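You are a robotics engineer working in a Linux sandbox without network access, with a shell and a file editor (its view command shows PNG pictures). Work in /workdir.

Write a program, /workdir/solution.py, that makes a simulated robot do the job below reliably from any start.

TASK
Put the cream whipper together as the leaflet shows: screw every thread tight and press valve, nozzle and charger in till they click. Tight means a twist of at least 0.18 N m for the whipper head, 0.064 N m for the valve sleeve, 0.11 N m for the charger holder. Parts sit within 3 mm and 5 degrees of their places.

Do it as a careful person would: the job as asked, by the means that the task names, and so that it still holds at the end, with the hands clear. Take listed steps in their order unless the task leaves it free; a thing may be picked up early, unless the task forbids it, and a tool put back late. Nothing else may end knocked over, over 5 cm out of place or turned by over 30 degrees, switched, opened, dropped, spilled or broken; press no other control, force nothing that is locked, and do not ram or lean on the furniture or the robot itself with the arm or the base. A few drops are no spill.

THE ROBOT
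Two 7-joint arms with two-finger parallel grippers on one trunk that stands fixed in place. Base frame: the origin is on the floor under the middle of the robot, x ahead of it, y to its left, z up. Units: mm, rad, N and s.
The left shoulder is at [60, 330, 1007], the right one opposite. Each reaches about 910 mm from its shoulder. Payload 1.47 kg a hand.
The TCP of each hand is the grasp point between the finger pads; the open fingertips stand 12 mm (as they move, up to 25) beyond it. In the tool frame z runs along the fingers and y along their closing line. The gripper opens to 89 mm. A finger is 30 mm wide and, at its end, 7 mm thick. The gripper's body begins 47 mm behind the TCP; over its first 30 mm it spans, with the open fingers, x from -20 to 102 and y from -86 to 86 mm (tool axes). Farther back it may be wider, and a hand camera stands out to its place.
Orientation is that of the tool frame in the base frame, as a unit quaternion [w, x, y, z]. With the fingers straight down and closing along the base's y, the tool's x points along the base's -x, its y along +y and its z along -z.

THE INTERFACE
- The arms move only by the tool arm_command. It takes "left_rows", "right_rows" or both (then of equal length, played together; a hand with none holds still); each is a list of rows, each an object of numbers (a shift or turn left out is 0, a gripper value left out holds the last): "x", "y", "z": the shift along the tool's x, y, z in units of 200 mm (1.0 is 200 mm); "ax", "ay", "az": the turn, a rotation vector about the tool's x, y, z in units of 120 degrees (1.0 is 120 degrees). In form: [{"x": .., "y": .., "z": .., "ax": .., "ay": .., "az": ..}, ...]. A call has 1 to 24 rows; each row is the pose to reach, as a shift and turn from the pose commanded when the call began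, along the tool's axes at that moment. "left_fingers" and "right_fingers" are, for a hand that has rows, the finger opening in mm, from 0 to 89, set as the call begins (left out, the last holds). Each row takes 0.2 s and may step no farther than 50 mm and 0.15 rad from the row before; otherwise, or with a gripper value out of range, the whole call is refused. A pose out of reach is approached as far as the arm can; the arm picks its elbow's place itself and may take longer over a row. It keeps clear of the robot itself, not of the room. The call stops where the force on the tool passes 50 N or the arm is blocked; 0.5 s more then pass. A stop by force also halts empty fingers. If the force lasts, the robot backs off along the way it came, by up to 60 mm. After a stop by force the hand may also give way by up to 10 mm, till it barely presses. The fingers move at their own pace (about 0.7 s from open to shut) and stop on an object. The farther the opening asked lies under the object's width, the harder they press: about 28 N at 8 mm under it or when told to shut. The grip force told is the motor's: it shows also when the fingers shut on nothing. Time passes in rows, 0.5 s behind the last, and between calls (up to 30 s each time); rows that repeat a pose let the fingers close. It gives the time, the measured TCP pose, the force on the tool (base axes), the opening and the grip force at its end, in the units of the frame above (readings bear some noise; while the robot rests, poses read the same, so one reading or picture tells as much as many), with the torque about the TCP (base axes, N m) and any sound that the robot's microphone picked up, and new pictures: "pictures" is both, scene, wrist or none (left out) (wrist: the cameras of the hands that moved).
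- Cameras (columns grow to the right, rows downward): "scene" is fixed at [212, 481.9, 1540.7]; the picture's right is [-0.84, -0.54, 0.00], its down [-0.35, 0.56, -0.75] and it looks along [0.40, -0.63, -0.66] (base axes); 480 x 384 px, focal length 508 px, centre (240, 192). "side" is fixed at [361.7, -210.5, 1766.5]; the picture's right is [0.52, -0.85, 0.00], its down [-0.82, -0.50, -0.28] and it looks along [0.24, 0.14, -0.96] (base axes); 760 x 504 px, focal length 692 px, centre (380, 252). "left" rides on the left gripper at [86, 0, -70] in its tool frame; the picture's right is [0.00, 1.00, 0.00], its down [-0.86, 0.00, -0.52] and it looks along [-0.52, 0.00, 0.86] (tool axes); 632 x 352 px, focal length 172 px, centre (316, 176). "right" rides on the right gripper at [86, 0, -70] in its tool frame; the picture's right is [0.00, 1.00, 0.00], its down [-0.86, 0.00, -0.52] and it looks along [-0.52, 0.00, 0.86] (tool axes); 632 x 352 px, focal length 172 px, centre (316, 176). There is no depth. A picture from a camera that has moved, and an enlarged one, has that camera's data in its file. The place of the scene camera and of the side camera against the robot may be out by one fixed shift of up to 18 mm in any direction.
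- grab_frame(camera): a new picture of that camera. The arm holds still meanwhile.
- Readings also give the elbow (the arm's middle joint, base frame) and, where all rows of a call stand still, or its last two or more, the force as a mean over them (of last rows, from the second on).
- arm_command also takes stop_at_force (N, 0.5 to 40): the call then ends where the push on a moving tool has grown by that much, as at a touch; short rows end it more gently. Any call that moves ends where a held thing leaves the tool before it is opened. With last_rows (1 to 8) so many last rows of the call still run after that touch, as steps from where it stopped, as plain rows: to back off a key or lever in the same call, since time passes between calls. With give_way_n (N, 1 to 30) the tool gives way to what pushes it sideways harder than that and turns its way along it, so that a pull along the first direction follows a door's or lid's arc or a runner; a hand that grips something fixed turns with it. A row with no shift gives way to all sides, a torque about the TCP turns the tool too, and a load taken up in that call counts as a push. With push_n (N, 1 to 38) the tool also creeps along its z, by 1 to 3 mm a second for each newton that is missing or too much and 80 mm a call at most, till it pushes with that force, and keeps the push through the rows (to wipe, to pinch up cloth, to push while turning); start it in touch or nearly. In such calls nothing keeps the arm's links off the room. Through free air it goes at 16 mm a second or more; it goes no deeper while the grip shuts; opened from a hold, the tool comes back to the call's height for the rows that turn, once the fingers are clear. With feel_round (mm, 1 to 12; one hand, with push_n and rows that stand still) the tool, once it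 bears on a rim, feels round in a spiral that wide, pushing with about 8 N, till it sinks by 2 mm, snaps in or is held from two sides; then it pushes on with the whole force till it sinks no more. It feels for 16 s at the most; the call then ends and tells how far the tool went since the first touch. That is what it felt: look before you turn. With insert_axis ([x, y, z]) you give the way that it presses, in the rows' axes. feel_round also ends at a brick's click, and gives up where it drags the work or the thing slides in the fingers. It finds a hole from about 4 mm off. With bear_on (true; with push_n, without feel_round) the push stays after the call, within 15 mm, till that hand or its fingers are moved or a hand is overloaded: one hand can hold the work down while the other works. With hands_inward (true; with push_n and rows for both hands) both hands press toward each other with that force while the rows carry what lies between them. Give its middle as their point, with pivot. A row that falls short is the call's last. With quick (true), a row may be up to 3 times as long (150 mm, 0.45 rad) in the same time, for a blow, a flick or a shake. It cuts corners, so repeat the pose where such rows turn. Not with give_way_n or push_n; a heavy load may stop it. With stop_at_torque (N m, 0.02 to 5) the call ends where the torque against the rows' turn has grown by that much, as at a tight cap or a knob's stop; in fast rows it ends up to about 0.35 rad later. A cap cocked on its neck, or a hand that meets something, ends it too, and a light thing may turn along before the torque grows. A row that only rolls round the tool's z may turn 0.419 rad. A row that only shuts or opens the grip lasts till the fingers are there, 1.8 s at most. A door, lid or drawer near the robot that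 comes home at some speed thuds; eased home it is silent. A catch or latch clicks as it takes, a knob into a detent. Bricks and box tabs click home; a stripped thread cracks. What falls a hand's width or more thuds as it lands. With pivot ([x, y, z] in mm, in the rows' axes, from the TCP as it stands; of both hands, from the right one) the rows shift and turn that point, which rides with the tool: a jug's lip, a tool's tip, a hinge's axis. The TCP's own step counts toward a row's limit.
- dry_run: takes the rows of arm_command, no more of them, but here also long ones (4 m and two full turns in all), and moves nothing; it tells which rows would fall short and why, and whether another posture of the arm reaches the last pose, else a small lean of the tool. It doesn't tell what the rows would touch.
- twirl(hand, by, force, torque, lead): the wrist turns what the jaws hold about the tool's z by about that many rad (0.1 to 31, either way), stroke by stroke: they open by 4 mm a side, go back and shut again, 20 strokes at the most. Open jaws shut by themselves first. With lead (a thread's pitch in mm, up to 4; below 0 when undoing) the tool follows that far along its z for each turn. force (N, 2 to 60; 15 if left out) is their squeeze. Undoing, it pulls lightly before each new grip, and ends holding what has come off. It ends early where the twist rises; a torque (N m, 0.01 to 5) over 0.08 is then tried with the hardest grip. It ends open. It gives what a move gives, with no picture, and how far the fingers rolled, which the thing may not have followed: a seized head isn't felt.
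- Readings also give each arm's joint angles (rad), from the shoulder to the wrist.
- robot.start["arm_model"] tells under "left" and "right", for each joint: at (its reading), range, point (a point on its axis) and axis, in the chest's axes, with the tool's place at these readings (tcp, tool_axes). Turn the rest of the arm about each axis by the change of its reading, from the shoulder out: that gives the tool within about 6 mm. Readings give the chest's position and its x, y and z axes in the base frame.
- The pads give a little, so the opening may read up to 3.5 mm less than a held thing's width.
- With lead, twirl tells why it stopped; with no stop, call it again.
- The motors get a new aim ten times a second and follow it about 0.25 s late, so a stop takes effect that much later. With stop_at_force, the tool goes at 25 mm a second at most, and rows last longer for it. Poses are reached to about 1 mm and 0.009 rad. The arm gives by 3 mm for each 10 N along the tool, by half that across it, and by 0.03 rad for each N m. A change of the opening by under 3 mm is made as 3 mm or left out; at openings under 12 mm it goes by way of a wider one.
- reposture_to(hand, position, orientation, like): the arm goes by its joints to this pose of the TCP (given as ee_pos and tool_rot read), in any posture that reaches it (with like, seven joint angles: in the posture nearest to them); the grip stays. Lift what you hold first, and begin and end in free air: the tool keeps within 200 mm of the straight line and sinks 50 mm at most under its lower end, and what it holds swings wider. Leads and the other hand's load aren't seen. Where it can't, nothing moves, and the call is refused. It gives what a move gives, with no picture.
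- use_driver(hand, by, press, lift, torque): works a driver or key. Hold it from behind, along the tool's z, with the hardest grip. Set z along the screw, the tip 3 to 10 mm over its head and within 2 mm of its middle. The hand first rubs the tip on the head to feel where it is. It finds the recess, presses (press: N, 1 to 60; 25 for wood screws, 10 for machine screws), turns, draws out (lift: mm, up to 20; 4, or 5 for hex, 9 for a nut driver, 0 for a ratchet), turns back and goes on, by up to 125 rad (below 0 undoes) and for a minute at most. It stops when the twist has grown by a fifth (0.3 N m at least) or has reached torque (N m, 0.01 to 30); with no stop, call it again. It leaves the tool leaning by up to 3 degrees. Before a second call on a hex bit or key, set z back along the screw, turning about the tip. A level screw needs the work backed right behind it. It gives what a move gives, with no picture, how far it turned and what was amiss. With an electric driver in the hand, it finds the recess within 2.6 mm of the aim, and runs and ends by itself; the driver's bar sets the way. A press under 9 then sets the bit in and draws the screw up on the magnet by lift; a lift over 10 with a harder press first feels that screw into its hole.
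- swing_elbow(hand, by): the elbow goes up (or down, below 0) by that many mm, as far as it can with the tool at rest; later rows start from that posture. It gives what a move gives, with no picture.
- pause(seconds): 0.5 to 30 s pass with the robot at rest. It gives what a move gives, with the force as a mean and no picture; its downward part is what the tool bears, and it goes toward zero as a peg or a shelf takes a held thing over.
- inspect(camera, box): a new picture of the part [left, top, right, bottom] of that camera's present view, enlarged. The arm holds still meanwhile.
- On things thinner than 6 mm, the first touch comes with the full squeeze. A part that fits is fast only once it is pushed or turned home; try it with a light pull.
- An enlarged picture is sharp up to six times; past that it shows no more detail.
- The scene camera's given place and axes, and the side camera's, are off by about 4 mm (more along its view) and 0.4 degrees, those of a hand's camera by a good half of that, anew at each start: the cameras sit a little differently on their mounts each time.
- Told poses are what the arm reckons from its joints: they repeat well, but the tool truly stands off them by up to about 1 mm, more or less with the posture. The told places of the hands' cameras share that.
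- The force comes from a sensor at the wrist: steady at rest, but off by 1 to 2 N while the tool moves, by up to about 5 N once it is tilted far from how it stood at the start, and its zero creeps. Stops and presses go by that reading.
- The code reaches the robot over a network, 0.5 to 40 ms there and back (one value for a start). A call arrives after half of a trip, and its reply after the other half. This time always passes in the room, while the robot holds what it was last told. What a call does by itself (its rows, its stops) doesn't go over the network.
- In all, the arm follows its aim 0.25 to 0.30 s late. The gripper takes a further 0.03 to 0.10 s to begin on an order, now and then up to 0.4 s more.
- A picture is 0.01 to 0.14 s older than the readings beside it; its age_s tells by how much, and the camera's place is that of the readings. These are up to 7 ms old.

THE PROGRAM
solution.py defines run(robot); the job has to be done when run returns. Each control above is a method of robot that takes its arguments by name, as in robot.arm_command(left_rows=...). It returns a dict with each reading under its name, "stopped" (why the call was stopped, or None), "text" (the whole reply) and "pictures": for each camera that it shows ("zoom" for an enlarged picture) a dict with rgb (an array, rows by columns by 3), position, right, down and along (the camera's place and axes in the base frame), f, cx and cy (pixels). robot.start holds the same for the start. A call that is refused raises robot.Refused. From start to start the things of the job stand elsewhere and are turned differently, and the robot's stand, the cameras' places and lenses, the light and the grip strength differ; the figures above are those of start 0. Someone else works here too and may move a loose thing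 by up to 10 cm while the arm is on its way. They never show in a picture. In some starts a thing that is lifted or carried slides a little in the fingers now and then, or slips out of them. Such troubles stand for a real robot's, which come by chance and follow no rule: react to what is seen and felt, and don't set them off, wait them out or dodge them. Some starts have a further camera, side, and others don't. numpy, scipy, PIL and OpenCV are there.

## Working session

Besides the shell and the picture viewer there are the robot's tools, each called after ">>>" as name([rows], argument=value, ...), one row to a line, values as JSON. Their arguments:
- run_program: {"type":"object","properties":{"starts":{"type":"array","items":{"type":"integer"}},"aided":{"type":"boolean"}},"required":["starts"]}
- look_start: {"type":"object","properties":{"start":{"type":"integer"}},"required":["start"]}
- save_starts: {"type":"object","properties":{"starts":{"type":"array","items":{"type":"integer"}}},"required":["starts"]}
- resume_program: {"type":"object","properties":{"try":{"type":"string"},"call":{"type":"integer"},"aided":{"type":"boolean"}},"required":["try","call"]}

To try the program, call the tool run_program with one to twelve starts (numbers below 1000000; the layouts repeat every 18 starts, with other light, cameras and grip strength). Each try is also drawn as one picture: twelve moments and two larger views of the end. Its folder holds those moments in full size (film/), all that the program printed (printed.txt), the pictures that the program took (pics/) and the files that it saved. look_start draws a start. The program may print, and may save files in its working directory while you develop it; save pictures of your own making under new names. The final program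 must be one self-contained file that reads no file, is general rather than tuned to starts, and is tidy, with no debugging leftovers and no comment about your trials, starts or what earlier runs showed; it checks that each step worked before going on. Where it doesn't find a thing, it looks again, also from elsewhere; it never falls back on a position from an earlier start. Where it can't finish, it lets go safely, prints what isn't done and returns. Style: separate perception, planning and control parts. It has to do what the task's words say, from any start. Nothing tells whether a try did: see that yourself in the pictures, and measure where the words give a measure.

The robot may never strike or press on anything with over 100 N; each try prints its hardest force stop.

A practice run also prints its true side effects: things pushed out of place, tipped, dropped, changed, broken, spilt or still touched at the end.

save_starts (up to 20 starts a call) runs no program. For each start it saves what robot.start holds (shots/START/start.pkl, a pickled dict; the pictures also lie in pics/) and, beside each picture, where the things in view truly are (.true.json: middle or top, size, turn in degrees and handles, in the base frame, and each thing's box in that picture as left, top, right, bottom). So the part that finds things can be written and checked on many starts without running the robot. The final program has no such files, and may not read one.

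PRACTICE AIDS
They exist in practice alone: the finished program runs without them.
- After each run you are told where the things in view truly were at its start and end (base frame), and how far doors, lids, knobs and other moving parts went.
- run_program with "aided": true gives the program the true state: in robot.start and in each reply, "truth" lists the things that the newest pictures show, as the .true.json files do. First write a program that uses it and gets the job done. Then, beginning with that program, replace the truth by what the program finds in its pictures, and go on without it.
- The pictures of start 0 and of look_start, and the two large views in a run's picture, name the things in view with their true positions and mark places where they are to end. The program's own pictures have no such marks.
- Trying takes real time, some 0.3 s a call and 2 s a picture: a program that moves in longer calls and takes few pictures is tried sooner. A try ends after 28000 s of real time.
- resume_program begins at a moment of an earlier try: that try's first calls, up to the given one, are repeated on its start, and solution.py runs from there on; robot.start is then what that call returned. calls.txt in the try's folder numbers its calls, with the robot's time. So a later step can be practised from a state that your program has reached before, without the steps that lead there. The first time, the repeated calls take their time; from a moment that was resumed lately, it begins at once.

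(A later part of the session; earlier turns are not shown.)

```bash
cd /workdir; wc -l src/*.py; cat src/g_arm.py
```

```text
    94 src/a_geometry.py
   233 src/b_shapes.py
   193 src/c_fit.py
   248 src/d_find.py
   154 src/e_kinematics.py
   358 src/f_plan.py
   165 src/g_arm.py
   303 src/h_cell.py
   241 src/i_handle.py
   322 src/j_job.py
  2311 total
from f_plan import *
# ---8<---
# ============================================================================ control: one arm

class Setback(Exception):
    """A step went wrong in a way that a fresh look and another try may mend."""


class Arm:
    """Moves one arm to absolute poses and takes pictures with its hand camera."""

    def __init__(self, robot, side, readings):
        self.robot, self.side, self.readings = robot, side, readings
        chest = Pose(readings['chest position'], np.array(readings['chest axes']).T)
        self.kinematics = Kinematics(readings['arm_model'][side], chest)
        self.mount, self.wood = CAMERA_MOUNT, None
        self.aim, self.load = self.pose, None
        self.sounds, self.missed_goals = [], []

    def reading(self, name):
        return np.array(self.readings[f'{self.side}_{name}'], float)

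    @property
    def pose(self):
        return Pose(self.reading('ee_pos'), Rotation.from_quat(np.roll(self.reading('tool_rot'), -1)).as_matrix())

    @property
    def opening(self):
        return float(self.reading('grip_width'))

    @property
    def joints(self):
        return self.reading('joint angles')

    def has_hold(self):
        return self.reading('grip_force') > 1.0 and self.opening > 5.0

    def body(self):
        return arm_body(self.kinematics, self.joints, self.pose, self.opening)

    def call(self, name, **arguments):
        try:
            reply = getattr(self.robot, name)(**arguments)
        except self.robot.Refused as reason:
            raise Setback(f'{name} was refused: {reason}') from None
        self.readings.update(reply)
        self.sounds += re.findall('[a-z]+', str(reply.get('heard') or ''))
        return reply

    # ------------------------------------------------------------------------ moving

    def follow(self, poses, fingers=None, **options):
        """Play poses as the rows of one call."""
        start, rows = self.aim, []
        for pose in poses:
            step = start.inverse() * pose
            values = np.r_[step.p / 200.0, turn_vector(step.R) / np.radians(120.0)]
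            rows.append(dict(zip(('x', 'y', 'z', 'ax', 'ay', 'az'), values.tolist())))
        options[f'{self.side}_rows'] = rows
        if fingers is not None:
            options[f'{self.side}_fingers'] = float(np.clip(fingers, 0.0, 89.0))
        reply = self.call('arm_command', **options)
        self.aim = poses[-1]
        strayed = np.linalg.norm(self.aim.p - self.pose.p) > 1.8 + 0.4 * np.linalg.norm(self.reading('force'))
        if "on the row's line" in str(reply['stopped']):
            way = unit(self.aim.p - start.p)
            self.aim = Pose(start.p + (self.pose.p - start.p) @ way * way, self.aim.R)
        elif reply['stopped'] or 'push_n' in options or strayed:
            self.aim = self.pose
        elif len(poses) > 2:
            self.aim = self.aim.shifted(0.25 * (self.pose.p - self.aim.p))
        return reply

    def play(self, poses, fingers=None, **options):
        """Play any number of poses, until a stop; a load that has only slid in the fingers is carried on."""
        alarms = 0
        while True:
            batch = poses[:24]
            reply, done = self.follow(batch, fingers, **options), len(batch)
            if 'left the tool' in str(reply['stopped']) and (self.has_hold() or not self.load) and alarms < 5:
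                gaps = [np.linalg.norm(pose.p - self.aim.p) + 150.0 * np.linalg.norm(pose.R - self.aim.R) for pose in batch]
                done, alarms = int(np.argmin(gaps)), alarms + 1
            elif reply['stopped'] or done == len(poses):
                return reply
            poses = poses[done:]

    def move(self, goal, step=25.0, fingers=None, **options):
        """Go straight to a pose."""
        start, twist = self.aim, turn_vector(goal.R @ self.aim.R.T)
        count = int(np.ceil(max(np.linalg.norm(goal.p - start.p) / step, np.linalg.norm(twist) / 0.14, 1.0)))
        shares = np.arange(1, count + 1) / count
        return self.play([Pose(start.p + k * (goal.p - start.p), turn(k * twist) @ start.R) for k in shares],
                         fingers, **options)

    def go(self, goal, step=25.0, fingers=None):
        """Go straight to a pose through free air."""
        self.expect_free(self.move(goal, step, fingers))

    def expect_free(self, reply):
        if reply['stopped']:
            raise Setback(reply['stopped'].split(';')[0])
        if self.load and not self.has_hold():
            raise Setback(f'the {self.load.part.name} has slipped out of the fingers')

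    def touch(self, goal, force=4.0, step=2.0):
        """Creep toward a pose until something is felt; gives the distance that is left."""
        reply = self.move(goal, step, stop_at_force=force)
        if reply['stopped'] and 'as much as was asked' not in reply['stopped']:
            self.expect_free(reply)
        return float(np.linalg.norm(goal.p - self.aim.p))

    def reposture(self, goal):
        """Go to a pose by the joints, ending with the elbow up."""
        joints = self.kinematics.inverse(goal)
        if joints is None:
            raise Setback('a pose is out of reach')
        reply = self.call('reposture_to', hand=self.side, position=goal.p.tolist(), like=joints.tolist(),
                          orientation=np.roll(Rotation.from_matrix(goal.R).as_quat(), 1).tolist())
        self.aim = self.pose if reply['stopped'] else goal
        self.expect_free(reply)

    def grip(self, opening):
        return self.follow([self.aim], opening)

    def spread(self, opening):
        """Set the empty fingers; small changes go by way of a wider opening."""
        if 0.6 < abs(self.opening - opening) < 3.5:
            self.grip(opening + 7.0 if opening < 80.0 else opening - 7.0)
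        if abs(self.opening - opening) > 0.6:
            self.grip(opening)

    def twist(self):
        """The torque that resists a clockwise turn about the vertical, as a mean of several readings."""
        return float(np.mean([self.call('pause', seconds=0.5)[f'{self.side}_ft_torque'][2] for _ in range(3)]))

    # ------------------------------------------------------------------------ looking

    def picture(self, box):
        return self.call('inspect', camera=self.side, box=[float(edge) for edge in box])['pictures']['zoom']

    def view(self, picture):
        return View(picture, self.pose.p, self.opening, self.mount, self.wood)

    def look(self, point, field=260.0):
        """An enlarged picture centred on a point, about field mm wide there."""
        q = (self.pose * self.mount).local(point)
        half = FRAME_SIZE / np.clip(FRAME_SIZE[0] * np.linalg.norm(q) / (FOCAL_LENGTH * field), 1.0, 6.0) / 2
        centre = np.clip(FRAME_SIZE / 2 + FOCAL_LENGTH * q[:2] / max(q[2], 1.0), half, FRAME_SIZE - half)
        return self.view(self.picture(np.r_[centre - half, centre + half]))

    def panorama(self):
        """The upper middle of the camera's view, joined from nine enlarged pictures."""
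        size = FRAME_SIZE / 4.4
        corners = [np.array([FRAME_SIZE[0] / 2 + (i - 1.5) * size[0], j * size[1]]) for j in range(3) for i in range(3)]
        whole = self.picture(np.r_[0, 0, FRAME_SIZE])
        return self.view(stitch(whole, [self.picture(np.r_[corner, corner + size]) for corner in corners]))

    def calibrate(self):
        """Learn the camera's colour cast from the table ahead and its place from the open fingers."""
        self.spread(89.0)
        self.mount, self.wood = CAMERA_MOUNT, None
        self.wood = self.view(self.picture(np.r_[0, 0, FRAME_SIZE])).wood
        views = [self.look(self.pose([0.0, side * 44.5, 5.0]), 112.0) for side in (1, -1)]
        self.mount, share = calibrate_mount(views)
        return share > 0.6
```

```bash
cd /workdir; cat src/i_handle.py src/h_cell.py
```

```text
from h_cell import *
# ---8<---
# ============================================================================ planning: laying the parts out

Relay = namedtuple('Relay', 'part arm grasp rest')
FAIR_COST = 1.8


def is_on_whipper(cell, part):
    """Whether a part stands on its seat, fast or not."""
    held = cell.seat(part).inverse() * cell.poses[part]
    off_centre, upright = (10.0, 0.8) if part is SEAL else (5.5, 0.94)
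    return (PARTS.index(part) == len(cell.fitted) and np.hypot(*held.p[:2]) < off_centre and held.z[2] > upright
            and -7.0 < held.p[2] < max(SEATS[part].entry - 2.0, 9.0))


def is_placed(cell):
    """Whether the bottle stands where the whipper is to be built; once begun, it stays where it is."""
    return len(cell.fitted) > 1 or np.linalg.norm(cell.poses[BOTTLE].p - cell.site.place) < SITE_TOLERANCE


def crowds_site(cell, part):
    return clearance(cell.poses[part](part.skin), 0.0, crowding(cell.site)) < 8.0


def fitting_planner(cell, part, *without):
    """The right arm's planner, and the whipper's pose, for the time when a part's turn has come."""
    whipper = cell.poses[BOTTLE] if cell.steadying or HEAD in cell.fitted else Pose(cell.site.place, rot_z(WHIPPER_YAW))
    if HEAD not in cell.fitted:
        whipper = Pose(whipper.p, rot_z(WHIPPER_YAW))
    built = [(earlier, whipper * SEATS[earlier].place) for earlier in PARTS[:PARTS.index(part)]]
    left = cell.left.body() if cell.steadying else cell.site.body
    obstacles = cell.obstacles(part, *cell.fitted, *without) + built + left
    return Planner(cell.right.kinematics, cell.room, obstacles), whipper


def fitting_grasp(cell, part):
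    """The best grasp by which the right hand can take a part and fit it when its turn has come, or None."""
    planner, whipper = fitting_planner(cell, part, *PARTS[:PARTS.index(part)])
    pose = cell.poses[part]
    grasps = itertools.islice(planner.grasps(part, pose, True, cell.failed_grasps[part]), 8)
    return next((grasp for grasp in grasps if planner.fitting_pose(load_of(part, pose, grasp), whipper)), None)


def staging_place(cell, arm, load, near):
    """Where an arm can lay its load for the right hand to take; failing that, where the right hand can fetch it."""
    part, planner = load.part, cell.planner(arm, load.part)
    obstacles = cell.obstacles(part) + crowding(cell.site)
    for taker in (fitting_planner(cell, part)[0], cell.planner(cell.right, part)):
        for rest in resting_places(part, near, cell.room, cell.board, obstacles):
            fresh = all(np.linalg.norm(rest(part.middle) - place) > 15.0 for place in cell.used_places[part])
            if fresh and planner.release(load, rest) and taker.takes_easily(part, rest):
                return rest
    return None


def plan_relay(cell, part, arms):
    """The best way to lay a part somewhere handier, or None."""
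    pose, plans = cell.poses[part], []
    for arm in arms:
        grasps = cell.planner(arm, part).grasps(part, pose, False, cell.failed_grasps[part])
        for grasp in itertools.islice(grasps, 3):
            rest = staging_place(cell, arm, load_of(part, pose, grasp), pose(part.middle))
            if rest:
                plans.append(Relay(part, arm, grasp, rest))
                break
        if plans and plans[0].grasp.cost < 1.0:
            break
    return min(plans, key=lambda plan: plan.grasp.cost, default=None)


def hindering(cell, part, arms):
    """The few neighbours without which a part could be got at."""
    pose = cell.poses[part]
    gaps = {other: clearance(pose(part.skin), 0.0, [(other, cell.poses[other])])
            for other in cell.loose() if other is not part and not is_on_whipper(cell, other)}
    near = sorted((other for other in gaps if gaps[other] < 24.0), key=gaps.get)
    for count, arm in itertools.product(range(1, len(near) + 1), arms):
        if next(cell.planner(arm, part, *near[:count]).grasps(part, pose, False), None):
            return near[:count][::-1]
    return []


def next_relay(cell, parts, arms):
    """The relay that is due so that the parts can be fitted, if any, and the parts that can't be got at."""
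    stuck = []
    for part in parts:
        grasp = None if crowds_site(cell, part) and not cell.steadying else fitting_grasp(cell, part)
        if grasp is None or grasp.cost > FAIR_COST:
            plan = plan_relay(cell, part, arms)
            if plan and (grasp is None or plan.grasp.cost + 1.0 < grasp.cost):
                return plan, []
            stuck += [part] if grasp is None else []
    plans = (plan_relay(cell, other, arms) for part in stuck for other in hindering(cell, part, arms))
    return next(filter(None, plans), None), stuck


# ============================================================================ control: picking and placing

def squeeze(part, width):
    """The opening to ask for to hold a part: the soft seal has to be squashed."""
    return 26.0 if part is SEAL else max(width - 10.0, 0.0)


def pick(cell, arm, part, grasp, views):
    """Take a part, after a last look from just before it, and lift it a little."""
    cell.failed_grasps[part].append(grasp.tool)
    arm.spread(grasp.opening)
    cell.travel(arm, grasp.tool * Pose([0, 0, -APPROACH]))
    before = cell.poses[part]
    confirm(cell, arm, part, views)
    pose, anchor = cell.poses[part], GRIP_ZONES[part].height * UP
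    swing = rot_z(turn_vector(pose.R @ before.R.T)[2])
    tool = grasp.tool.turned(swing, before(anchor)).shifted((pose(anchor) - before(anchor)) * [1, 1, 0])
    arm.go(tool * Pose([0, 0, 8.0 - APPROACH]))
    if arm.touch(tool, 5.0, 3.0) > 2.0:
        raise Setback(f'the fingers met something on their way to the {part.name}')
    arm.grip(squeeze(part, grasp.width))
    if not arm.has_hold() or arm.opening > grasp.width + 3.5:
        arm.grip(grasp.opening)
        if len(cell.failed_grasps[part]) % 3 == 0:
            cell.forget(part)
        raise Setback(f'the fingers did not close on the {part.name}')
    cell.failed_grasps[part].pop()
    cell.empty_places[part].clear()
    cell.attempts[part] = 0
    cell.fast.discard(part)
    arm.load = load_of(part, cell.poses.pop(part), grasp._replace(tool=arm.pose))
    arm.go(arm.aim.shifted(lift_of(part) * UP), 8.0)


def let_go(cell, arm, opening):
    """Open the fingers and draw the hand back."""
    part, pose = arm.load.part, arm.pose * arm.load.held
    arm.load = None
    cell.note(part, pose)
    arm.grip(opening)
    arm.go(arm.aim * Pose([0, 0, -APPROACH]), 12.0)


def put_down(cell, arm, rest):
    part = arm.load.part
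    cell.used_places[part].append(rest(part.middle))
    cell.examined.discard(part)
    release = cell.planner(arm).release(arm.load, rest)
    if release is None:
        raise Setback(f'the {part.name} cannot be laid down there')
    cell.travel(arm, release.tool.shifted(lift_of(part) * UP))
    arm.touch(release.tool, 3.0, 2.0)
    let_go(cell, arm, release.opening)
    cell.note(part, rest)


def put_away(cell, arm):
    """Set the bottle upright at its site, or lay any other load where it is handy."""
    part, pose = arm.load.part, arm.pose * arm.load.held
    if part is BOTTLE:
        rests = (Pose(cell.site.place, rot_z(yaw) @ align(pose.z, UP) @ pose.R) for yaw in sorted(wrap(TURNS), key=abs))
        rest = next((rest for rest in rests if cell.planner(arm).release(arm.load, rest)), None)
    else:
        rest = staging_place(cell, arm, arm.load, pose.p)
    if rest is None:
        raise Setback(f'there is no place to lay the {part.name} down')
    put_down(cell, arm, rest)


def relay(cell, plan):
    part, arm = plan.part, plan.arm
    views = examine(cell, part, arm)
    plan = plan_relay(cell, part, [arm])
    if plan:
        pick(cell, arm, part, plan.grasp, views)
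        put_down(cell, arm, plan.rest)


def move_bottle(cell):
    arm, views = cell.right, examine(cell, BOTTLE, cell.right)
    grasp = next(cell.planner(arm, BOTTLE).grasps(BOTTLE, cell.poses[BOTTLE], False, cell.failed_grasps[BOTTLE]), None)
    if grasp is None:
        raise Setback('the bottle cannot be grasped')
    pick(cell, arm, BOTTLE, grasp, views)
    put_away(cell, arm)


def steady_bottle(cell):
    """Close the left hand round the bottle, while the right hand's camera watches that it stays where it is."""
    left, right = cell.left, cell.right
    sight_whipper(cell, examine(cell, BOTTLE, right))
    if not is_placed(cell):
        return
    place = cell.poses[BOTTLE].p
    site = site_at(place, Planner(left.kinematics, cell.room, cell.obstacles(*cell.fitted)))
    watch = site and Planner(right.kinematics, cell.room, cell.obstacles() + site.body).viewpoint(
        place + 90.0 * UP, 70.0, heading(-np.pi / 2), (260.0, 320.0, 400.0), right.missed_goals)
    if not watch:
        cell.examined.clear()
        raise Setback('the left hand cannot get at the bottle')
    cell.travel(right, watch)
    left.spread(85.0)
    path = hold_path(site.hold)
    left.reposture(path[0])
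    cell.site, cell.steadying = site, True
    try:
        left.go(path[1])
        left.go(path[2])
        view = right.look(place + 70.0 * UP, 400.0)
        if sight_whipper(cell, [view]) < 0.2 or np.linalg.norm(cell.poses[BOTTLE].p - place) > 3.0:
            raise Setback('the bottle has moved')
        if left.touch(site.hold, 3.0, 4.0) > 4.0:
            raise Setback('the left hand met something on its way to the bottle')
        left.grip(45.0)
        if abs(left.opening - 2 * BOTTLE.radius) > 4.0:
            raise Setback('the left hand did not close on the bottle')
    except Setback:
        cell.unsteady()
        raise


def lay_out(cell):
    """One step toward having the bottle at its site in the left hand, and every part where the right hand gets it."""
    unseen = [part for part in cell.loose() if part not in cell.examined]
    if unseen:
        examine(cell, min(unseen, key=lambda part: cell.poses[part].p[1]))
        return
    lying = [part for part in cell.loose() if not is_on_whipper(cell, part)]
    if cell.site is None:
        left = Planner(cell.left.kinematics, cell.room, [(BOARD, cell.board)])
        cell.site = choose_site(left, [(part, cell.poses[part]) for part in lying])
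        if cell.site is None:
            raise Setback('there is no place at which to build the whipper')
    placed = is_placed(cell)
    plan, stuck = next_relay(cell, [part for part in lying if placed or crowds_site(cell, part)], [cell.right, cell.left])
    if plan:
        relay(cell, plan)
    elif not placed:
        move_bottle(cell)
    elif lying and lying[0] in stuck:
        cell.forget(lying[0])
        raise Setback(f'the {lying[0].name} cannot be grasped')
    else:
        steady_bottle(cell)
from g_arm import *
# ---8<---
# ============================================================================ control: the two arms and what they know

PARKS = {'left': Pose([330.0, 330.0, 1120.0], tool_axes(0.0, 0.2)),
         'right': Pose([330.0, -400.0, 1120.0], tool_axes(0.0, 0.2))}
LOOKOUTS = {'left': [Pose([440.0, 130.0, 1155.0], tool_axes(0.0, 0.45)), Pose([480.0, 30.0, 1130.0], tool_axes(0.0, 0.7))],
            'right': [Pose([x, y, z], tool_axes(bearing, lean)) for x, y, z, bearing, lean in
                      ((455, -180, 1155, 0.0, 0.55), (455, 120, 1155, 0.0, 0.55),
                       (580, -400, 1155, 0.6, 0.4), (500, -560, 1155, 0.0, 0.45), (580, -30, 1130, 0.0, 0.15))]}
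RIGHTMOST = -760.0


class Cell:
    """The two arms and what is known of the table before them."""

    def __init__(self, robot):
        readings = dict(robot.start)
        self.left, self.right = Arm(robot, 'left', readings), Arm(robot, 'right', readings)
        self.room = self.board = self.site = None
        self.poses = {}
        self.fitted = [BOTTLE]
        self.steadying = False
        self.calibrated, self.examined, self.fast = set(), set(), set()
        self.failed_grasps = {part: [] for part in PARTS}
        self.used_places = {part: [] for part in PARTS}
        self.empty_places = {part: [] for part in PARTS}
        self.attempts = dict.fromkeys(PARTS, 0)

    def other(self, arm):
        return self.left if arm is self.right else self.right

    def note(self, part, pose):
        """Record where a part is; what is fitted to the bottle goes with it."""
        self.poses[part] = pose
        if part is BOTTLE:
            self.poses.update({member: pose * SEATS[member].place for member in self.fitted})

    def forget(self, part):
        """Give up a part's place as mistaken, so that the next search looks elsewhere first."""
        self.empty_places[part].append(self.poses.pop(part)(part.middle))
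        self.examined.discard(part)

    def seat(self, part):
        return self.poses[BOTTLE] * SEATS[part].place

    def loose(self):
        return [part for part in PARTS if part not in self.fitted]

    def may_lie(self, part, points):
        """Which points are on the table and not where a close look has just missed a part."""
        apart = [np.linalg.norm((points - place)[..., :2], axis=-1) > 30.0 for place in self.empty_places[part]]
        return np.all([self.room.may_hold(points)] + apart, axis=0)

    def ground_gap(self, part, pose):
        """How far a part in some pose would be from resting on the table or the board."""
        return float(clearance(pose(part.skin), 0.0, [(self.room.table, Pose([0, 0, 0])), (BOARD, self.board)]))

    def things(self, *without):
        return [(part, pose) for part, pose in self.poses.items() if part not in without]

    def obstacles(self, *without):
        return [(BOARD, self.board)] + self.things(*without)

    def planner(self, arm, *without):
        """A planner among the known things and the other arm, which is taken as parked unless it steadies the bottle."""
        other = self.other(arm)
        park = PARKS[other.side]
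        body = other.body() if self.steadying else arm_body(other.kinematics, other.kinematics.inverse(park), park, 89.0)
        return Planner(arm.kinematics, self.room, self.obstacles(*without) + body)

    def travel(self, arm, goal):
        """Take a hand to a pose by a free way, with the other arm out of it."""
        if not self.steadying and goal is not PARKS[arm.side]:
            self.park(self.other(arm))
        arm.missed_goals.append(goal)
        legs = self.planner(arm).route(arm.aim, arm.joints, goal, arm.opening, arm.load)
        if legs is None:
            raise Setback('there is no free way for the hand')
        poses, step = [], 45.0 if not arm.load else 8.0 if arm.load.part is BOTTLE else 25.0
        for leg in legs:
            poses += Planner.leg(*leg, step)
            poses.append(poses[-1])
        arm.expect_free(arm.play(poses[:-1]))
        if np.linalg.norm(arm.pose.p - goal.p) > 6.0 or np.linalg.norm(turn_vector(arm.pose.R.T @ goal.R)) > 0.08:
            raise Setback('the hand fell short of its goal')
        arm.missed_goals.pop()
        if not arm.load:
            self.straighten(arm)

    def straighten(self, arm):
        """Rows let the posture drift: bring the elbow back over the arm, if the hand has room to sway meanwhile."""
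        if abs(arm.joints[2]) > 0.8:
            arm.call('swing_elbow', hand=arm.side, by=300.0)
        joints = arm.kinematics.inverse(arm.aim)
        if joints is not None and np.abs(joints - arm.joints).max() > 0.3:
            sway = [arm.kinematics.forward(arm.joints + share * (joints - arm.joints)) for share in (0.25, 0.5, 0.75)]
            if self.planner(arm).gap(sway, arm.opening).min() > 14.0:
                with contextlib.suppress(Setback):
                    arm.reposture(arm.aim)

    def park(self, arm):
        park = PARKS[arm.side]
        if np.linalg.norm(arm.aim.p - park.p) > 10.0:
            if self.room:
                self.travel(arm, park)
            arm.reposture(park)

    def unsteady(self):
        """Take the left hand off the bottle and park it, once the right hand is out of its way."""
        if self.steadying:
            with contextlib.suppress(Setback):
                self.park(self.right)
            self.left.grip(85.0)
            for pose in hold_path(self.site.hold)[-2::-1]:
                if pose.p[2] > self.left.aim.p[2]:
                    self.left.go(pose)
            self.left.reposture(PARKS['left'])
            self.steadying = False


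# ============================================================================ control: looking

def calibrate(cell, arm):
    for pose in LOOKOUTS[arm.side]:
        if arm not in cell.calibrated:
            look_out(cell, arm, pose)
            if arm.calibrate():
                cell.calibrated.add(arm)
    if arm not in cell.calibrated:
        raise Setback(f'the {arm.side} camera does not show its fingers')


def look_out(cell, arm, pose):
    if cell.room:
        cell.travel(arm, pose)
    else:
        cell.park(cell.other(arm))
    arm.reposture(pose)


def survey(cell):
    """Look over the whole table, from more and more sides, until every part is found."""
    cell.unsteady()
    calibrate(cell, cell.right)
    views, missing = [], [part for part in (BOTTLE, HEAD, SEAL, HOLDER, CHARGER, SLEEVE, NOZZLE, VALVE) if part not in cell.poses]
    for pose in LOOKOUTS['right']:
        look_out(cell, cell.right, pose)
        views.append(cell.right.panorama())
        if len(views) < 2:
            continue
        if cell.room is None:
            cell.room, cell.board = find_room(views)
        corners = np.array([[cell.room.front - 40.0, RIGHTMOST], [cell.room.front + 340.0, cell.room.left + 50.0]])
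        for part in missing:
            if part not in cell.poses:
                found = locate(part, views, corners.mean(axis=0), np.ptp(corners, axis=0) / 2,
                               functools.partial(cell.may_lie, part), cell.things())
                if found and found[0].support > (FAINT if pose is LOOKOUTS['right'][-1] else SURE):
                    cell.note(part, found[0].pose)
        if len(cell.poses) == len(PARTS):
            return
    cell.empty_places = {part: [] for part in PARTS}
    raise Setback('not found: ' + ', '.join(part.name for part in PARTS if part not in cell.poses))


def find_room(views):
    front, left = find_table(views)
    scale, leaflet = find_back_row(views, front, left)
    board = find_board(views, np.array([front + 140.0, left - 330.0]), np.array([80.0, 260.0]))
    return Room(front, left, scale, leaflet), board


def viewpoints(cell, arm, part, distances):
    """Poses that show a part from two sides, and a lying holder from one end too; the nearest first."""
    planner, pose = cell.planner(arm), cell.poses[part]

    def from_side(aside):
        return planner.viewpoint(pose(part.middle), part.span, 0.6 * aside, distances, arm.missed_goals)

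    outward = unit((pose(part.middle) - arm.kinematics.shoulder) * [1, 1, 0])
    tools = [from_side(side * np.cross(UP, outward)) for side in (-1, 1)]
    if part is HOLDER and abs(pose.z @ outward) > 0.6 and all(tools):
        tools.append(from_side(-np.sign(pose.z @ outward) * pose.z))
    return sorted(filter(None, tools), key=lambda tool: np.linalg.norm(tool.p - arm.aim.p))


def best_eye(cell, part):
    """The arm whose camera gets the better view of a part."""
    for distances in ((200.0, 245.0, 300.0), (370.0, 450.0)):
        for arm in [cell.right] if cell.steadying else [cell.right, cell.left]:
            if len(viewpoints(cell, arm, part, distances)) >= 2:
                return arm
    return cell.right


def blockers_of(cell, part):
    """The things that may hide a part."""
    middle = cell.poses[part](part.middle)
    near = [(other, pose) for other, pose in cell.things(part)
            if np.linalg.norm(pose(other.middle) - middle) < other.span + part.span + 0.6 * other.length]
    if SCALE.distance(cell.room.scale.local(middle)) < part.span + 10.0:
        near.append((SCALE, cell.room.scale))
    return near + (cell.left.body()[:1] if cell.steadying else [])


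def examine(cell, part, arm=None):
    """Look at a part closely from two sides, and farther afield if it isn't there; gives the close views."""
    arm = arm or best_eye(cell, part)
    calibrate(cell, arm)
    wide = False
    for _ in range(4):
        before, views = cell.poses[part](part.middle), []
        for pose in viewpoints(cell, arm, part, (300.0, 370.0, 450.0) if wide else (200.0, 245.0, 300.0, 370.0, 450.0)):
            cell.travel(arm, pose)
            views.append(arm.look(before, 560.0 if wide else max(250.0, 3.2 * part.length)))
        sighting = recognise(cell, part, views, 140.0 if wide else 60.0) if views else None
        if sighting:
            cell.note(part, sighting.pose)
            if not wide and np.linalg.norm(sighting.pose(part.middle) - before) < 35.0:
                refit_surroundings(cell, part, views)
                cell.examined.add(part)
                return views
        elif wide:
            break
        wide = sighting is None
    cell.forget(part)
    raise Setback(f'the {part.name} is not where it was')


def recognise(cell, part, views, reach):
    """The best sighting of a part near where it was, or None."""
    pose, blockers = cell.poses[part], blockers_of(cell, part)
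    mounted = part in SLENDER and BOTTLE in cell.poses and pose.p[2] > TABLE + BOTTLE.length
    found = refine(part, [pose, cell.seat(part)] if mounted else variants(part, pose), views, blockers)
    doubtful = found[0].support < SURE or on_end(part, found[0].pose) or part not in cell.examined
    if found[0].support < PLAUSIBLE if mounted else doubtful:
        found += locate(part, views, pose(part.middle), np.array([reach, reach]), cell.room.may_hold, cell.things(part))
    best = max(found, key=lambda sighting: sighting.support)
    if part is SEAL:
        # From above it looks alike either way up; the height of its flange tells.
        flipped = refine(part, [best.pose * Pose([0, 0, 17.0], rot_y(np.pi))], views, blockers)[0]
        best = min(best, flipped, key=lambda sighting: abs(cell.ground_gap(part, sighting.pose)) - sighting.pose.z[2])
    return Sighting(seated(cell, part, best.pose, views, blockers), best.support) if best.support > PLAUSIBLE else None


def seated(cell, part, pose, views, blockers):
    """A sighted pose, corrected by the knowledge that the part rests on the table or the board."""
    for _ in range(2):
        if abs(cell.ground_gap(part, pose)) > 3.0:
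            break
        pose = levelled(part, pose)
        pose = pose.shifted(-cell.ground_gap(part, pose) * UP)
        pose = fit(part, pose, views, (2.0, 1.5), spread((3.0, 3.0, 0.01), (1e-3, 1e-3, 0.1)), blockers)
    return pose


def confirm(cell, arm, part, views):
    """A last look at a part from where the hand is, which adds to earlier views unless the part has moved."""
    pose, blockers = cell.poses[part], blockers_of(cell, part)
    view = arm.look(pose(part.middle), max(160.0, 2.8 * part.length))
    slack = spread(3.0, 1e-4 if part is BOTTLE and not overturned(part, pose) else 0.1)
    pose = fit(part, pose, views + [view], (3.0, 2.0, 1.0), slack, blockers)
    if support(part, pose, [view], blockers) < 0.22:
        raise Setback(f'the {part.name} has moved')
    cell.note(part, seated(cell, part, pose, views + [view], blockers))


def refit_surroundings(cell, part, views):
    """Bring the board, the scale and a part's neighbours up to date from close views of it."""
    middle = cell.poses[part](part.middle)
    if BOARD.distance(cell.board.local(middle)) < 60.0:
        cell.board = fit_level(BOARD, cell.board, views, (4.0, 2.0, 1.5), cell.things())
    if SCALE.distance(cell.room.scale.local(middle)) < 60.0:
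        cell.room.scale = fit_level(SCALE, cell.room.scale, views, (4.0, 2.0, 1.5), cell.things())
    for other, pose in cell.things(part, *cell.fitted):
        if other.distance(pose.local(middle)) < part.span + 25.0:
            blockers = blockers_of(cell, other)
            sighting = refine(other, [pose], views, blockers)[0]
            if sighting.support > SURE:
                cell.note(other, seated(cell, other, sighting.pose, views, blockers))


def sight_whipper(cell, views, blockers=(), yaw_slack=0.15):
    """Bring the whipper's place and turn up to date; gives how well the views bear it out."""
    members = [(part, SEATS[part].place) for part in cell.fitted]
    body, blockers = Assembly(members), list(blockers) + (cell.left.body()[:1] if cell.steadying else [])
    slack = spread((4.0, 4.0, 0.05), (1e-3, 1e-3, yaw_slack if HEAD in cell.fitted else 1e-4))
    pose = fit(body, cell.poses[BOTTLE], views, (5.0, 3.0, 1.5), slack, blockers)
    quality = support(body, pose, views, blockers)
    if quality > 0.2:
        cell.note(BOTTLE, pose)
    return quality


def sight_load(arm):
    """See how the load sits in the fingers now."""
    part, held = arm.load.part, arm.load.held
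    view = arm.look(arm.pose(held(part.middle)), max(110.0, 2.6 * part.length))
    sighting = find_in_hand(part, held, view)
    if sighting.support < 0.2:
        raise Setback(f'the {part.name} does not show in the hand')
    arm.load = arm.load._replace(held=sighting.pose)
```

```bash
cd /workdir; cat src/j_job.py
```

```text
from i_handle import *
# ---8<---
# ============================================================================ control: fitting

# tight is the twist asked for, step the turn between two measurings of it, tips the fingertips' height on the part,
# lift what frees them between strokes.
Thread = namedtuple('Thread', 'pitch tight step tips lift')
THREADS = {HEAD: Thread(3.0, 0.18, 0.035, 8.0, 12.0), SLEEVE: Thread(1.5, 0.064, 0.06, 16.0, 0.0),
           HOLDER: Thread(2.0, 0.11, 0.06, 66.5, 0.0)}
THREAD_TURNS = 3.0
PINCH_HEIGHTS = {VALVE: 13.0, NOZZLE: 3.0}


def put_on(cell):
    """Set the right hand's load on its seat, and press it in if it is one that clicks."""
    arm, part = cell.right, cell.right.load.part
    for _ in range(3):
        cell.travel(arm, lookout(part, plan_fitting(cell)))
        view = arm.look(cell.seat(part).p, 200.0)
        sight_whipper(cell, [view], [(part, arm.pose * arm.load.held)], yaw_slack=0.002)
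        sight_load(arm)
        tool = plan_fitting(cell)
        above = tool.shifted((SEATS[part].entry + 7.0) * UP)
        arm.go(above, 12.0)
        if lower(cell, tool):
            let_go(cell, arm, arm.load.width + 12.0)
            cell.note(part, Pose(cell.seat(part).p + slack_of(part) * UP, cell.poses[part].R))
            return
        arm.go(Pose(np.r_[arm.aim.p[:2], above.p[2] + 9.0], arm.aim.R), 5.0)
    raise Setback(f'the {part.name} did not go onto its seat')


def plan_fitting(cell):
    tool = cell.planner(cell.right).fitting_pose(cell.right.load, cell.poses[BOTTLE])
    if tool is None:
        raise Setback(f'the {cell.right.load.part.name} cannot be fitted as it is held')
    return tool


def slack_of(part):
    """How far above its seat a part rests before it is screwed down."""
    return THREAD_TURNS * THREADS[part].pitch if part in THREADS else 0.0


def lower(cell, tool):
    """Bring the load down by feel, toward the tool's pose for its seat; tells whether it went in."""
    arm, part = cell.right, cell.right.load.part
    entry, heard = SEATS[part].entry, len(arm.sounds)

    def height():
        return arm.pose.p[2] - tool.p[2]

    def push(force, **options):
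        arm.follow([arm.aim], push_n=force, insert_axis=(-UP @ arm.aim.R).tolist(), **options)

    arm.touch(tool.shifted((slack_of(part) - 2.0) * UP), 3.0, 1.5)
    if part is SEAL:
        return height() < entry + 1.5
    if part in THREADS:
        if height() > slack_of(part) + 2.5:
            push(6.0, feel_round=3.0)
            arm.touch(Pose(np.r_[arm.aim.p[:2], tool.p[2] + slack_of(part) - 2.0], arm.aim.R), 3.0, 1.5)
        return height() < slack_of(part) + 3.0
    if not note_snap(cell, part, heard):
        push(13.0, feel_round=3.0)
    return note_snap(cell, part, heard) or height() < entry - 4.0


def note_snap(cell, part, since):
    """Whether a part is fast, which it is once it has been heard to click."""
    if 'snap' in cell.right.sounds[since:]:
        cell.fast.add(part)
    return part in cell.fast


def straddling(cell, direction, tolerance, wish):
    """The right hand's bearing with the fingers to both sides of a direction and the wrist wound back about as wished."""
    radial = azimuth(cell.poses[BOTTLE].p - cell.right.kinematics.shoulder)
    bearings = radial + np.linspace(-2.6, 2.6, 105)
    return min(bearings[np.abs(np.sin(bearings - direction)) <= tolerance], key=lambda b: abs(b - radial - wish))


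def free_opening(part):
    """The opening at which the fingers can go round a part on the whipper."""
    return 89.0 if part is HEAD else 2 * part.radius + 12.0


def hover(cell, part, bearing, opening=None):
    """Bring the right hand, pointing down, over a part that stands on its seat."""
    cell.right.spread(free_opening(part) if opening is None else opening)
    cell.travel(cell.right, Pose(cell.poses[part](part.length * UP) + 52.0 * UP, tool_axes(bearing)))


def press(cell, part):
    """Push a part that stands on its seat home from above, with the fingertips."""
    arm, pose, opening = cell.right, cell.poses[part], 30.0 if part is SEAL else 0.0
    hover(cell, part, straddling(cell, azimuth(pose.z) + np.pi / 2, 0.1 if part is SEAL else 1.0, 0.0), opening)
    home, heard = Pose(cell.seat(part).p + (part.length + finger_tip(opening)) * UP, arm.aim.R), len(arm.sounds)
    arm.touch(Pose(np.r_[arm.aim.p[:2], home.p[2] - 2.0], home.R), 3.0, 2.0)
    inward = (home.p - arm.aim.p) * [1, 1, 0] * (part is SEAL)
    arm.follow([arm.aim.shifted(share * inward) for share in ramp(np.arange(12), 3, 9)], push_n=6.0 if part is SEAL else 18.0)
    note_snap(cell, part, heard)
    arm.go(arm.aim.shifted(30.0 * UP), 10.0)


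def rolled(tool, angle, pitch=0.0):
    return tool * Pose([0, 0, pitch * angle / (2 * np.pi)], rot_z(angle))


def roll(cell, angle, step):
    arm = cell.right
    angles = np.linspace(0.0, angle, int(abs(angle) / step) + 2)[1:]
    arm.expect_free(arm.play([rolled(arm.aim, so_far) for so_far in angles]))


@contextlib.contextmanager
def holding(cell, part, tips, bearing, lift):
    """Grip a part on the whipper from above, with the fingertips at some height over its seat; then let go and rise."""
    arm, width = cell.right, 2 * GRIP_ZONES[part].radius
    roll(cell, cell.planner(arm).stance(arm.aim, arm.joints)[6] - bearing, 0.4)
    if arm.touch(Pose(cell.seat(part).p + (tips + finger_tip(width)) * UP, tool_axes(bearing)), 5.0, 4.0) > 2.0:
        raise Setback(f'the fingers met something on their way round the {part.name}')
    try:
        arm.grip(width - 10.0)
        if abs(arm.opening - width) > 3.5:
            raise Setback(f'the fingers did not close on the {part.name}')
        yield
    finally:
        arm.grip(free_opening(part))
    arm.go(arm.aim.shifted(lift * UP))


def screw(cell, part):
    """Turn a part down its thread from above, stroke by stroke, until it is tight."""
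    arm, thread, pose = cell.right, THREADS[part], cell.poses[part]
    slack, turned = np.clip(pose.p[2] - cell.seat(part).p[2], 0.0, slack_of(part)), 0.0

    def wound_back():
        return straddling(cell, azimuth(pose.R[:, 1]) - turned, 0.5 if part is HEAD else 1.0, 2.6)

    hover(cell, part, wound_back())
    zero = arm.twist()
    while turned < 2 * np.pi * (THREAD_TURNS + 1.5):
        height = max(slack - thread.pitch * turned / (2 * np.pi), 0.75 * thread.pitch)
        with holding(cell, part, height + thread.tips, wound_back(), thread.lift):
            start = arm.joints[6]
            seated = run_down(arm, thread)
            tight = seated and part is not HOLDER and tighten(arm, thread, zero)
            turned += max(arm.joints[6] - start, 0.3)
        if seated and part is HOLDER:
            # The nozzle leaves room for a deep grip only while the fingers stand to both sides of it.
            with holding(cell, part, 52.0, straddling(cell, azimuth(cell.seat(part).R[:, 0]) + 0.3, 0.05, 0.5), 17.0):
                tight = tighten(arm, thread, zero)
        cell.note(part, Pose(pose.p - min(slack, thread.pitch * turned / (2 * np.pi)) * UP, rot_z(-turned) @ pose.R))
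        if tight:
            cell.fast.add(part)
            arm.go(arm.aim.shifted(35.0 * UP))
            return
    raise Setback(f'the {part.name} did not come tight')


def run_down(arm, thread):
    """Turn as far as the wrist goes; tells whether the twist rose on the way."""
    angles = np.arange(0.2, min(2.1 - arm.joints[6], 4.85), 0.2)
    reply = arm.follow([rolled(arm.aim, angle, thread.pitch) for angle in angles],
                       stop_at_torque=float(np.clip(0.8 * thread.tight, 0.08, 0.12)))
    if reply['stopped'] and 'torque' not in reply['stopped']:
        arm.expect_free(reply)
    return bool(reply['stopped'])


def tighten(arm, thread, zero):
    """Turn on in small steps, measuring the twist; tells whether it is well over what is asked."""
    twists = [0.0]
    while len(twists) < 0.7 / thread.step and max(twists) < 1.4 * thread.tight + 0.04:
        arm.follow([rolled(arm.aim, thread.step)])
        twists.append(arm.twist() - zero)
    return max(twists) > 1.15 * thread.tight + 0.02


def swivel(cell, angle):
    """Turn the whole whipper clockwise by its head, in the loosened left hand."""
    pose = cell.poses[HEAD]
    bearing = straddling(cell, azimuth(pose.R[:, 1]), 0.2, angle / 2)
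    hover(cell, HEAD, bearing)
    with holding(cell, HEAD, THREADS[HEAD].tips + 2.0, bearing, 45.0):
        try:
            cell.left.grip(70.0)
            roll(cell, angle, 0.1)
        finally:
            cell.left.grip(45.0)
    cell.note(HEAD, Pose(pose.p, rot_z(-angle) @ pose.R))


def square(cell, part):
    """Set a leaning part upright by pinching it from above, and push it home in that grip."""
    arm, pose = cell.right, cell.poses[part]
    bearing, heard = straddling(cell, azimuth(pose.z) + np.pi / 2, 0.1, 0.0), len(arm.sounds)
    rise = 0.0 if part in cell.fast else np.clip(pose.p[2] - cell.seat(part).p[2], 0.0, SEATS[part].entry)
    hover(cell, part, bearing)
    with holding(cell, part, rise + PINCH_HEIGHTS[part], bearing, 55.0):
        arm.follow([arm.aim] * 12, push_n=3.0 if part in cell.fast else 14.0)
    note_snap(cell, part, heard)


# ============================================================================ the job

def is_home(cell, part):
    rise = (cell.poses[part](part.middle) - cell.seat(part)(part.middle))[2]
    return rise < 2.0 if part is SEAL else rise < 3.0 and part in cell.fast


def fit_next(cell):
    """One step toward having the leaflet's next part fitted, while the left hand steadies the bottle."""
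    part, arm = cell.loose()[0], cell.right
    views = examine(cell, part, arm)
    if np.linalg.norm(cell.poses[part].p - cell.seat(part).p) < 30.0:
        sight_whipper(cell, views, [(part, cell.poses[part])])
    if is_on_whipper(cell, part) and (is_home(cell, part) or cell.attempts[part] < 5):
        fasten(cell, part)
        return
    plan, stuck = next_relay(cell, [part], [arm])
    if plan:
        relay(cell, plan)
    elif stuck:
        cell.unsteady()
    else:
        pick(cell, arm, part, fitting_grasp(cell, part), views)
        put_on(cell)


def fasten(cell, part):
    """One step toward having a part, just seen on its seat, fast and straight."""
    cell.attempts[part] += 1
    pose, home = cell.poses[part], is_home(cell, part)
    askew, lean = wrap(azimuth(pose.R[:, 0]) - WHIPPER_YAW), np.degrees(angle_between(pose.z, UP))
    leaning = part in PINCH_HEIGHTS and lean > 5.0 if not home else part is NOZZLE and lean > 3.2
    if leaning and cell.attempts[part] < 4:
        square(cell, part)
    elif not home:
        (screw if part in THREADS else press)(cell, part)
    elif part is HEAD and abs(askew) > np.radians(28.0) and cell.attempts[part] < 5:
        swivel(cell, askew)
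    else:
        cell.fitted.append(part)
        yaw = azimuth(cell.poses[part if part is HEAD else BOTTLE].R[:, 0])
        cell.note(BOTTLE, Pose(cell.poses[BOTTLE].p, rot_z(yaw)))
        print(f'The {part.name} is fitted.')


def get_clear(cell, arm):
    """Draw a hand away from whatever it is close to."""
    planner = cell.planner(arm)
    if planner.gap([arm.aim], arm.opening, arm.load)[0] < 9.0:
        ways = [[arm.aim.shifted(share * 50.0 * unit(way)) for share in (0.1, 0.3, 0.6, 1.0)]
                for way in (-arm.aim.z, UP, UP - arm.aim.z)]
        arm.go(max(ways, key=lambda way: np.minimum(planner.gap(way, arm.opening, arm.load), 9.0).sum())[-1], 8.0)


def recover(cell):
    """After a setback: end with empty hands in free air, and a guess at where a lost part has gone."""
    for arm in ([cell.right] if cell.steadying else [cell.right, cell.left]) if cell.room else []:
        if arm.load and not arm.has_hold():
            part, pose = arm.load.part, arm.pose * arm.load.held
            arm.load = None
            cell.note(part, pose.shifted((TABLE - pose(part.skin)[:, 2].min()) * UP))
            if part is not BOTTLE and np.linalg.norm((pose.p - cell.seat(part).p)[:2]) < 12.0:
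                cell.note(part, Pose(cell.seat(part).p + slack_of(part) * UP, pose.R))
            cell.examined.discard(part)
        get_clear(cell, arm)
        if not arm.load and abs(arm.joints[2]) > 1.0:
            arm.move(Pose(np.r_[arm.aim.p[:2], 1120.0], arm.aim.R))
            arm.reposture(PARKS[arm.side])
        if arm.load:
            put_away(cell, arm)


def search(cell):
    """Look for what is missing; the part whose turn it is may have stayed on its seat."""
    part = cell.loose()[0]
    if cell.site and BOTTLE in cell.poses and part not in cell.poses:
        cell.note(part, cell.seat(part).shifted(slack_of(part) * UP))
        with contextlib.suppress(Setback):
            examine(cell, part)
            return
    survey(cell)


def advance(cell):
    if len(cell.poses) < len(PARTS):
        search(cell)
    elif cell.steadying:
        fit_next(cell)
    else:
        lay_out(cell)


def finish(cell):
    """Leave the work with the hands empty and clear."""
    for step in (lambda: recover(cell), cell.unsteady, lambda: cell.park(cell.right), lambda: cell.park(cell.left)):
        try:
            step()
        except Setback as reason:
            print(f'While drawing back: {reason}.')


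def run(robot):
    cell, setbacks, shaken = Cell(robot), 0, False
    for _ in range(150):
        if not cell.loose() or setbacks > 20:
            break
        try:
            if shaken:
                recover(cell)
            shaken = False
            advance(cell)
        except Setback as reason:
            print(f'Setback: {reason}.')
            setbacks, shaken = setbacks + 1, True
    finish(cell)
    undone = ', '.join(part.name for part in cell.loose())
    print(f'Not fitted: {undone}.' if undone else 'The whipper is together.')
```

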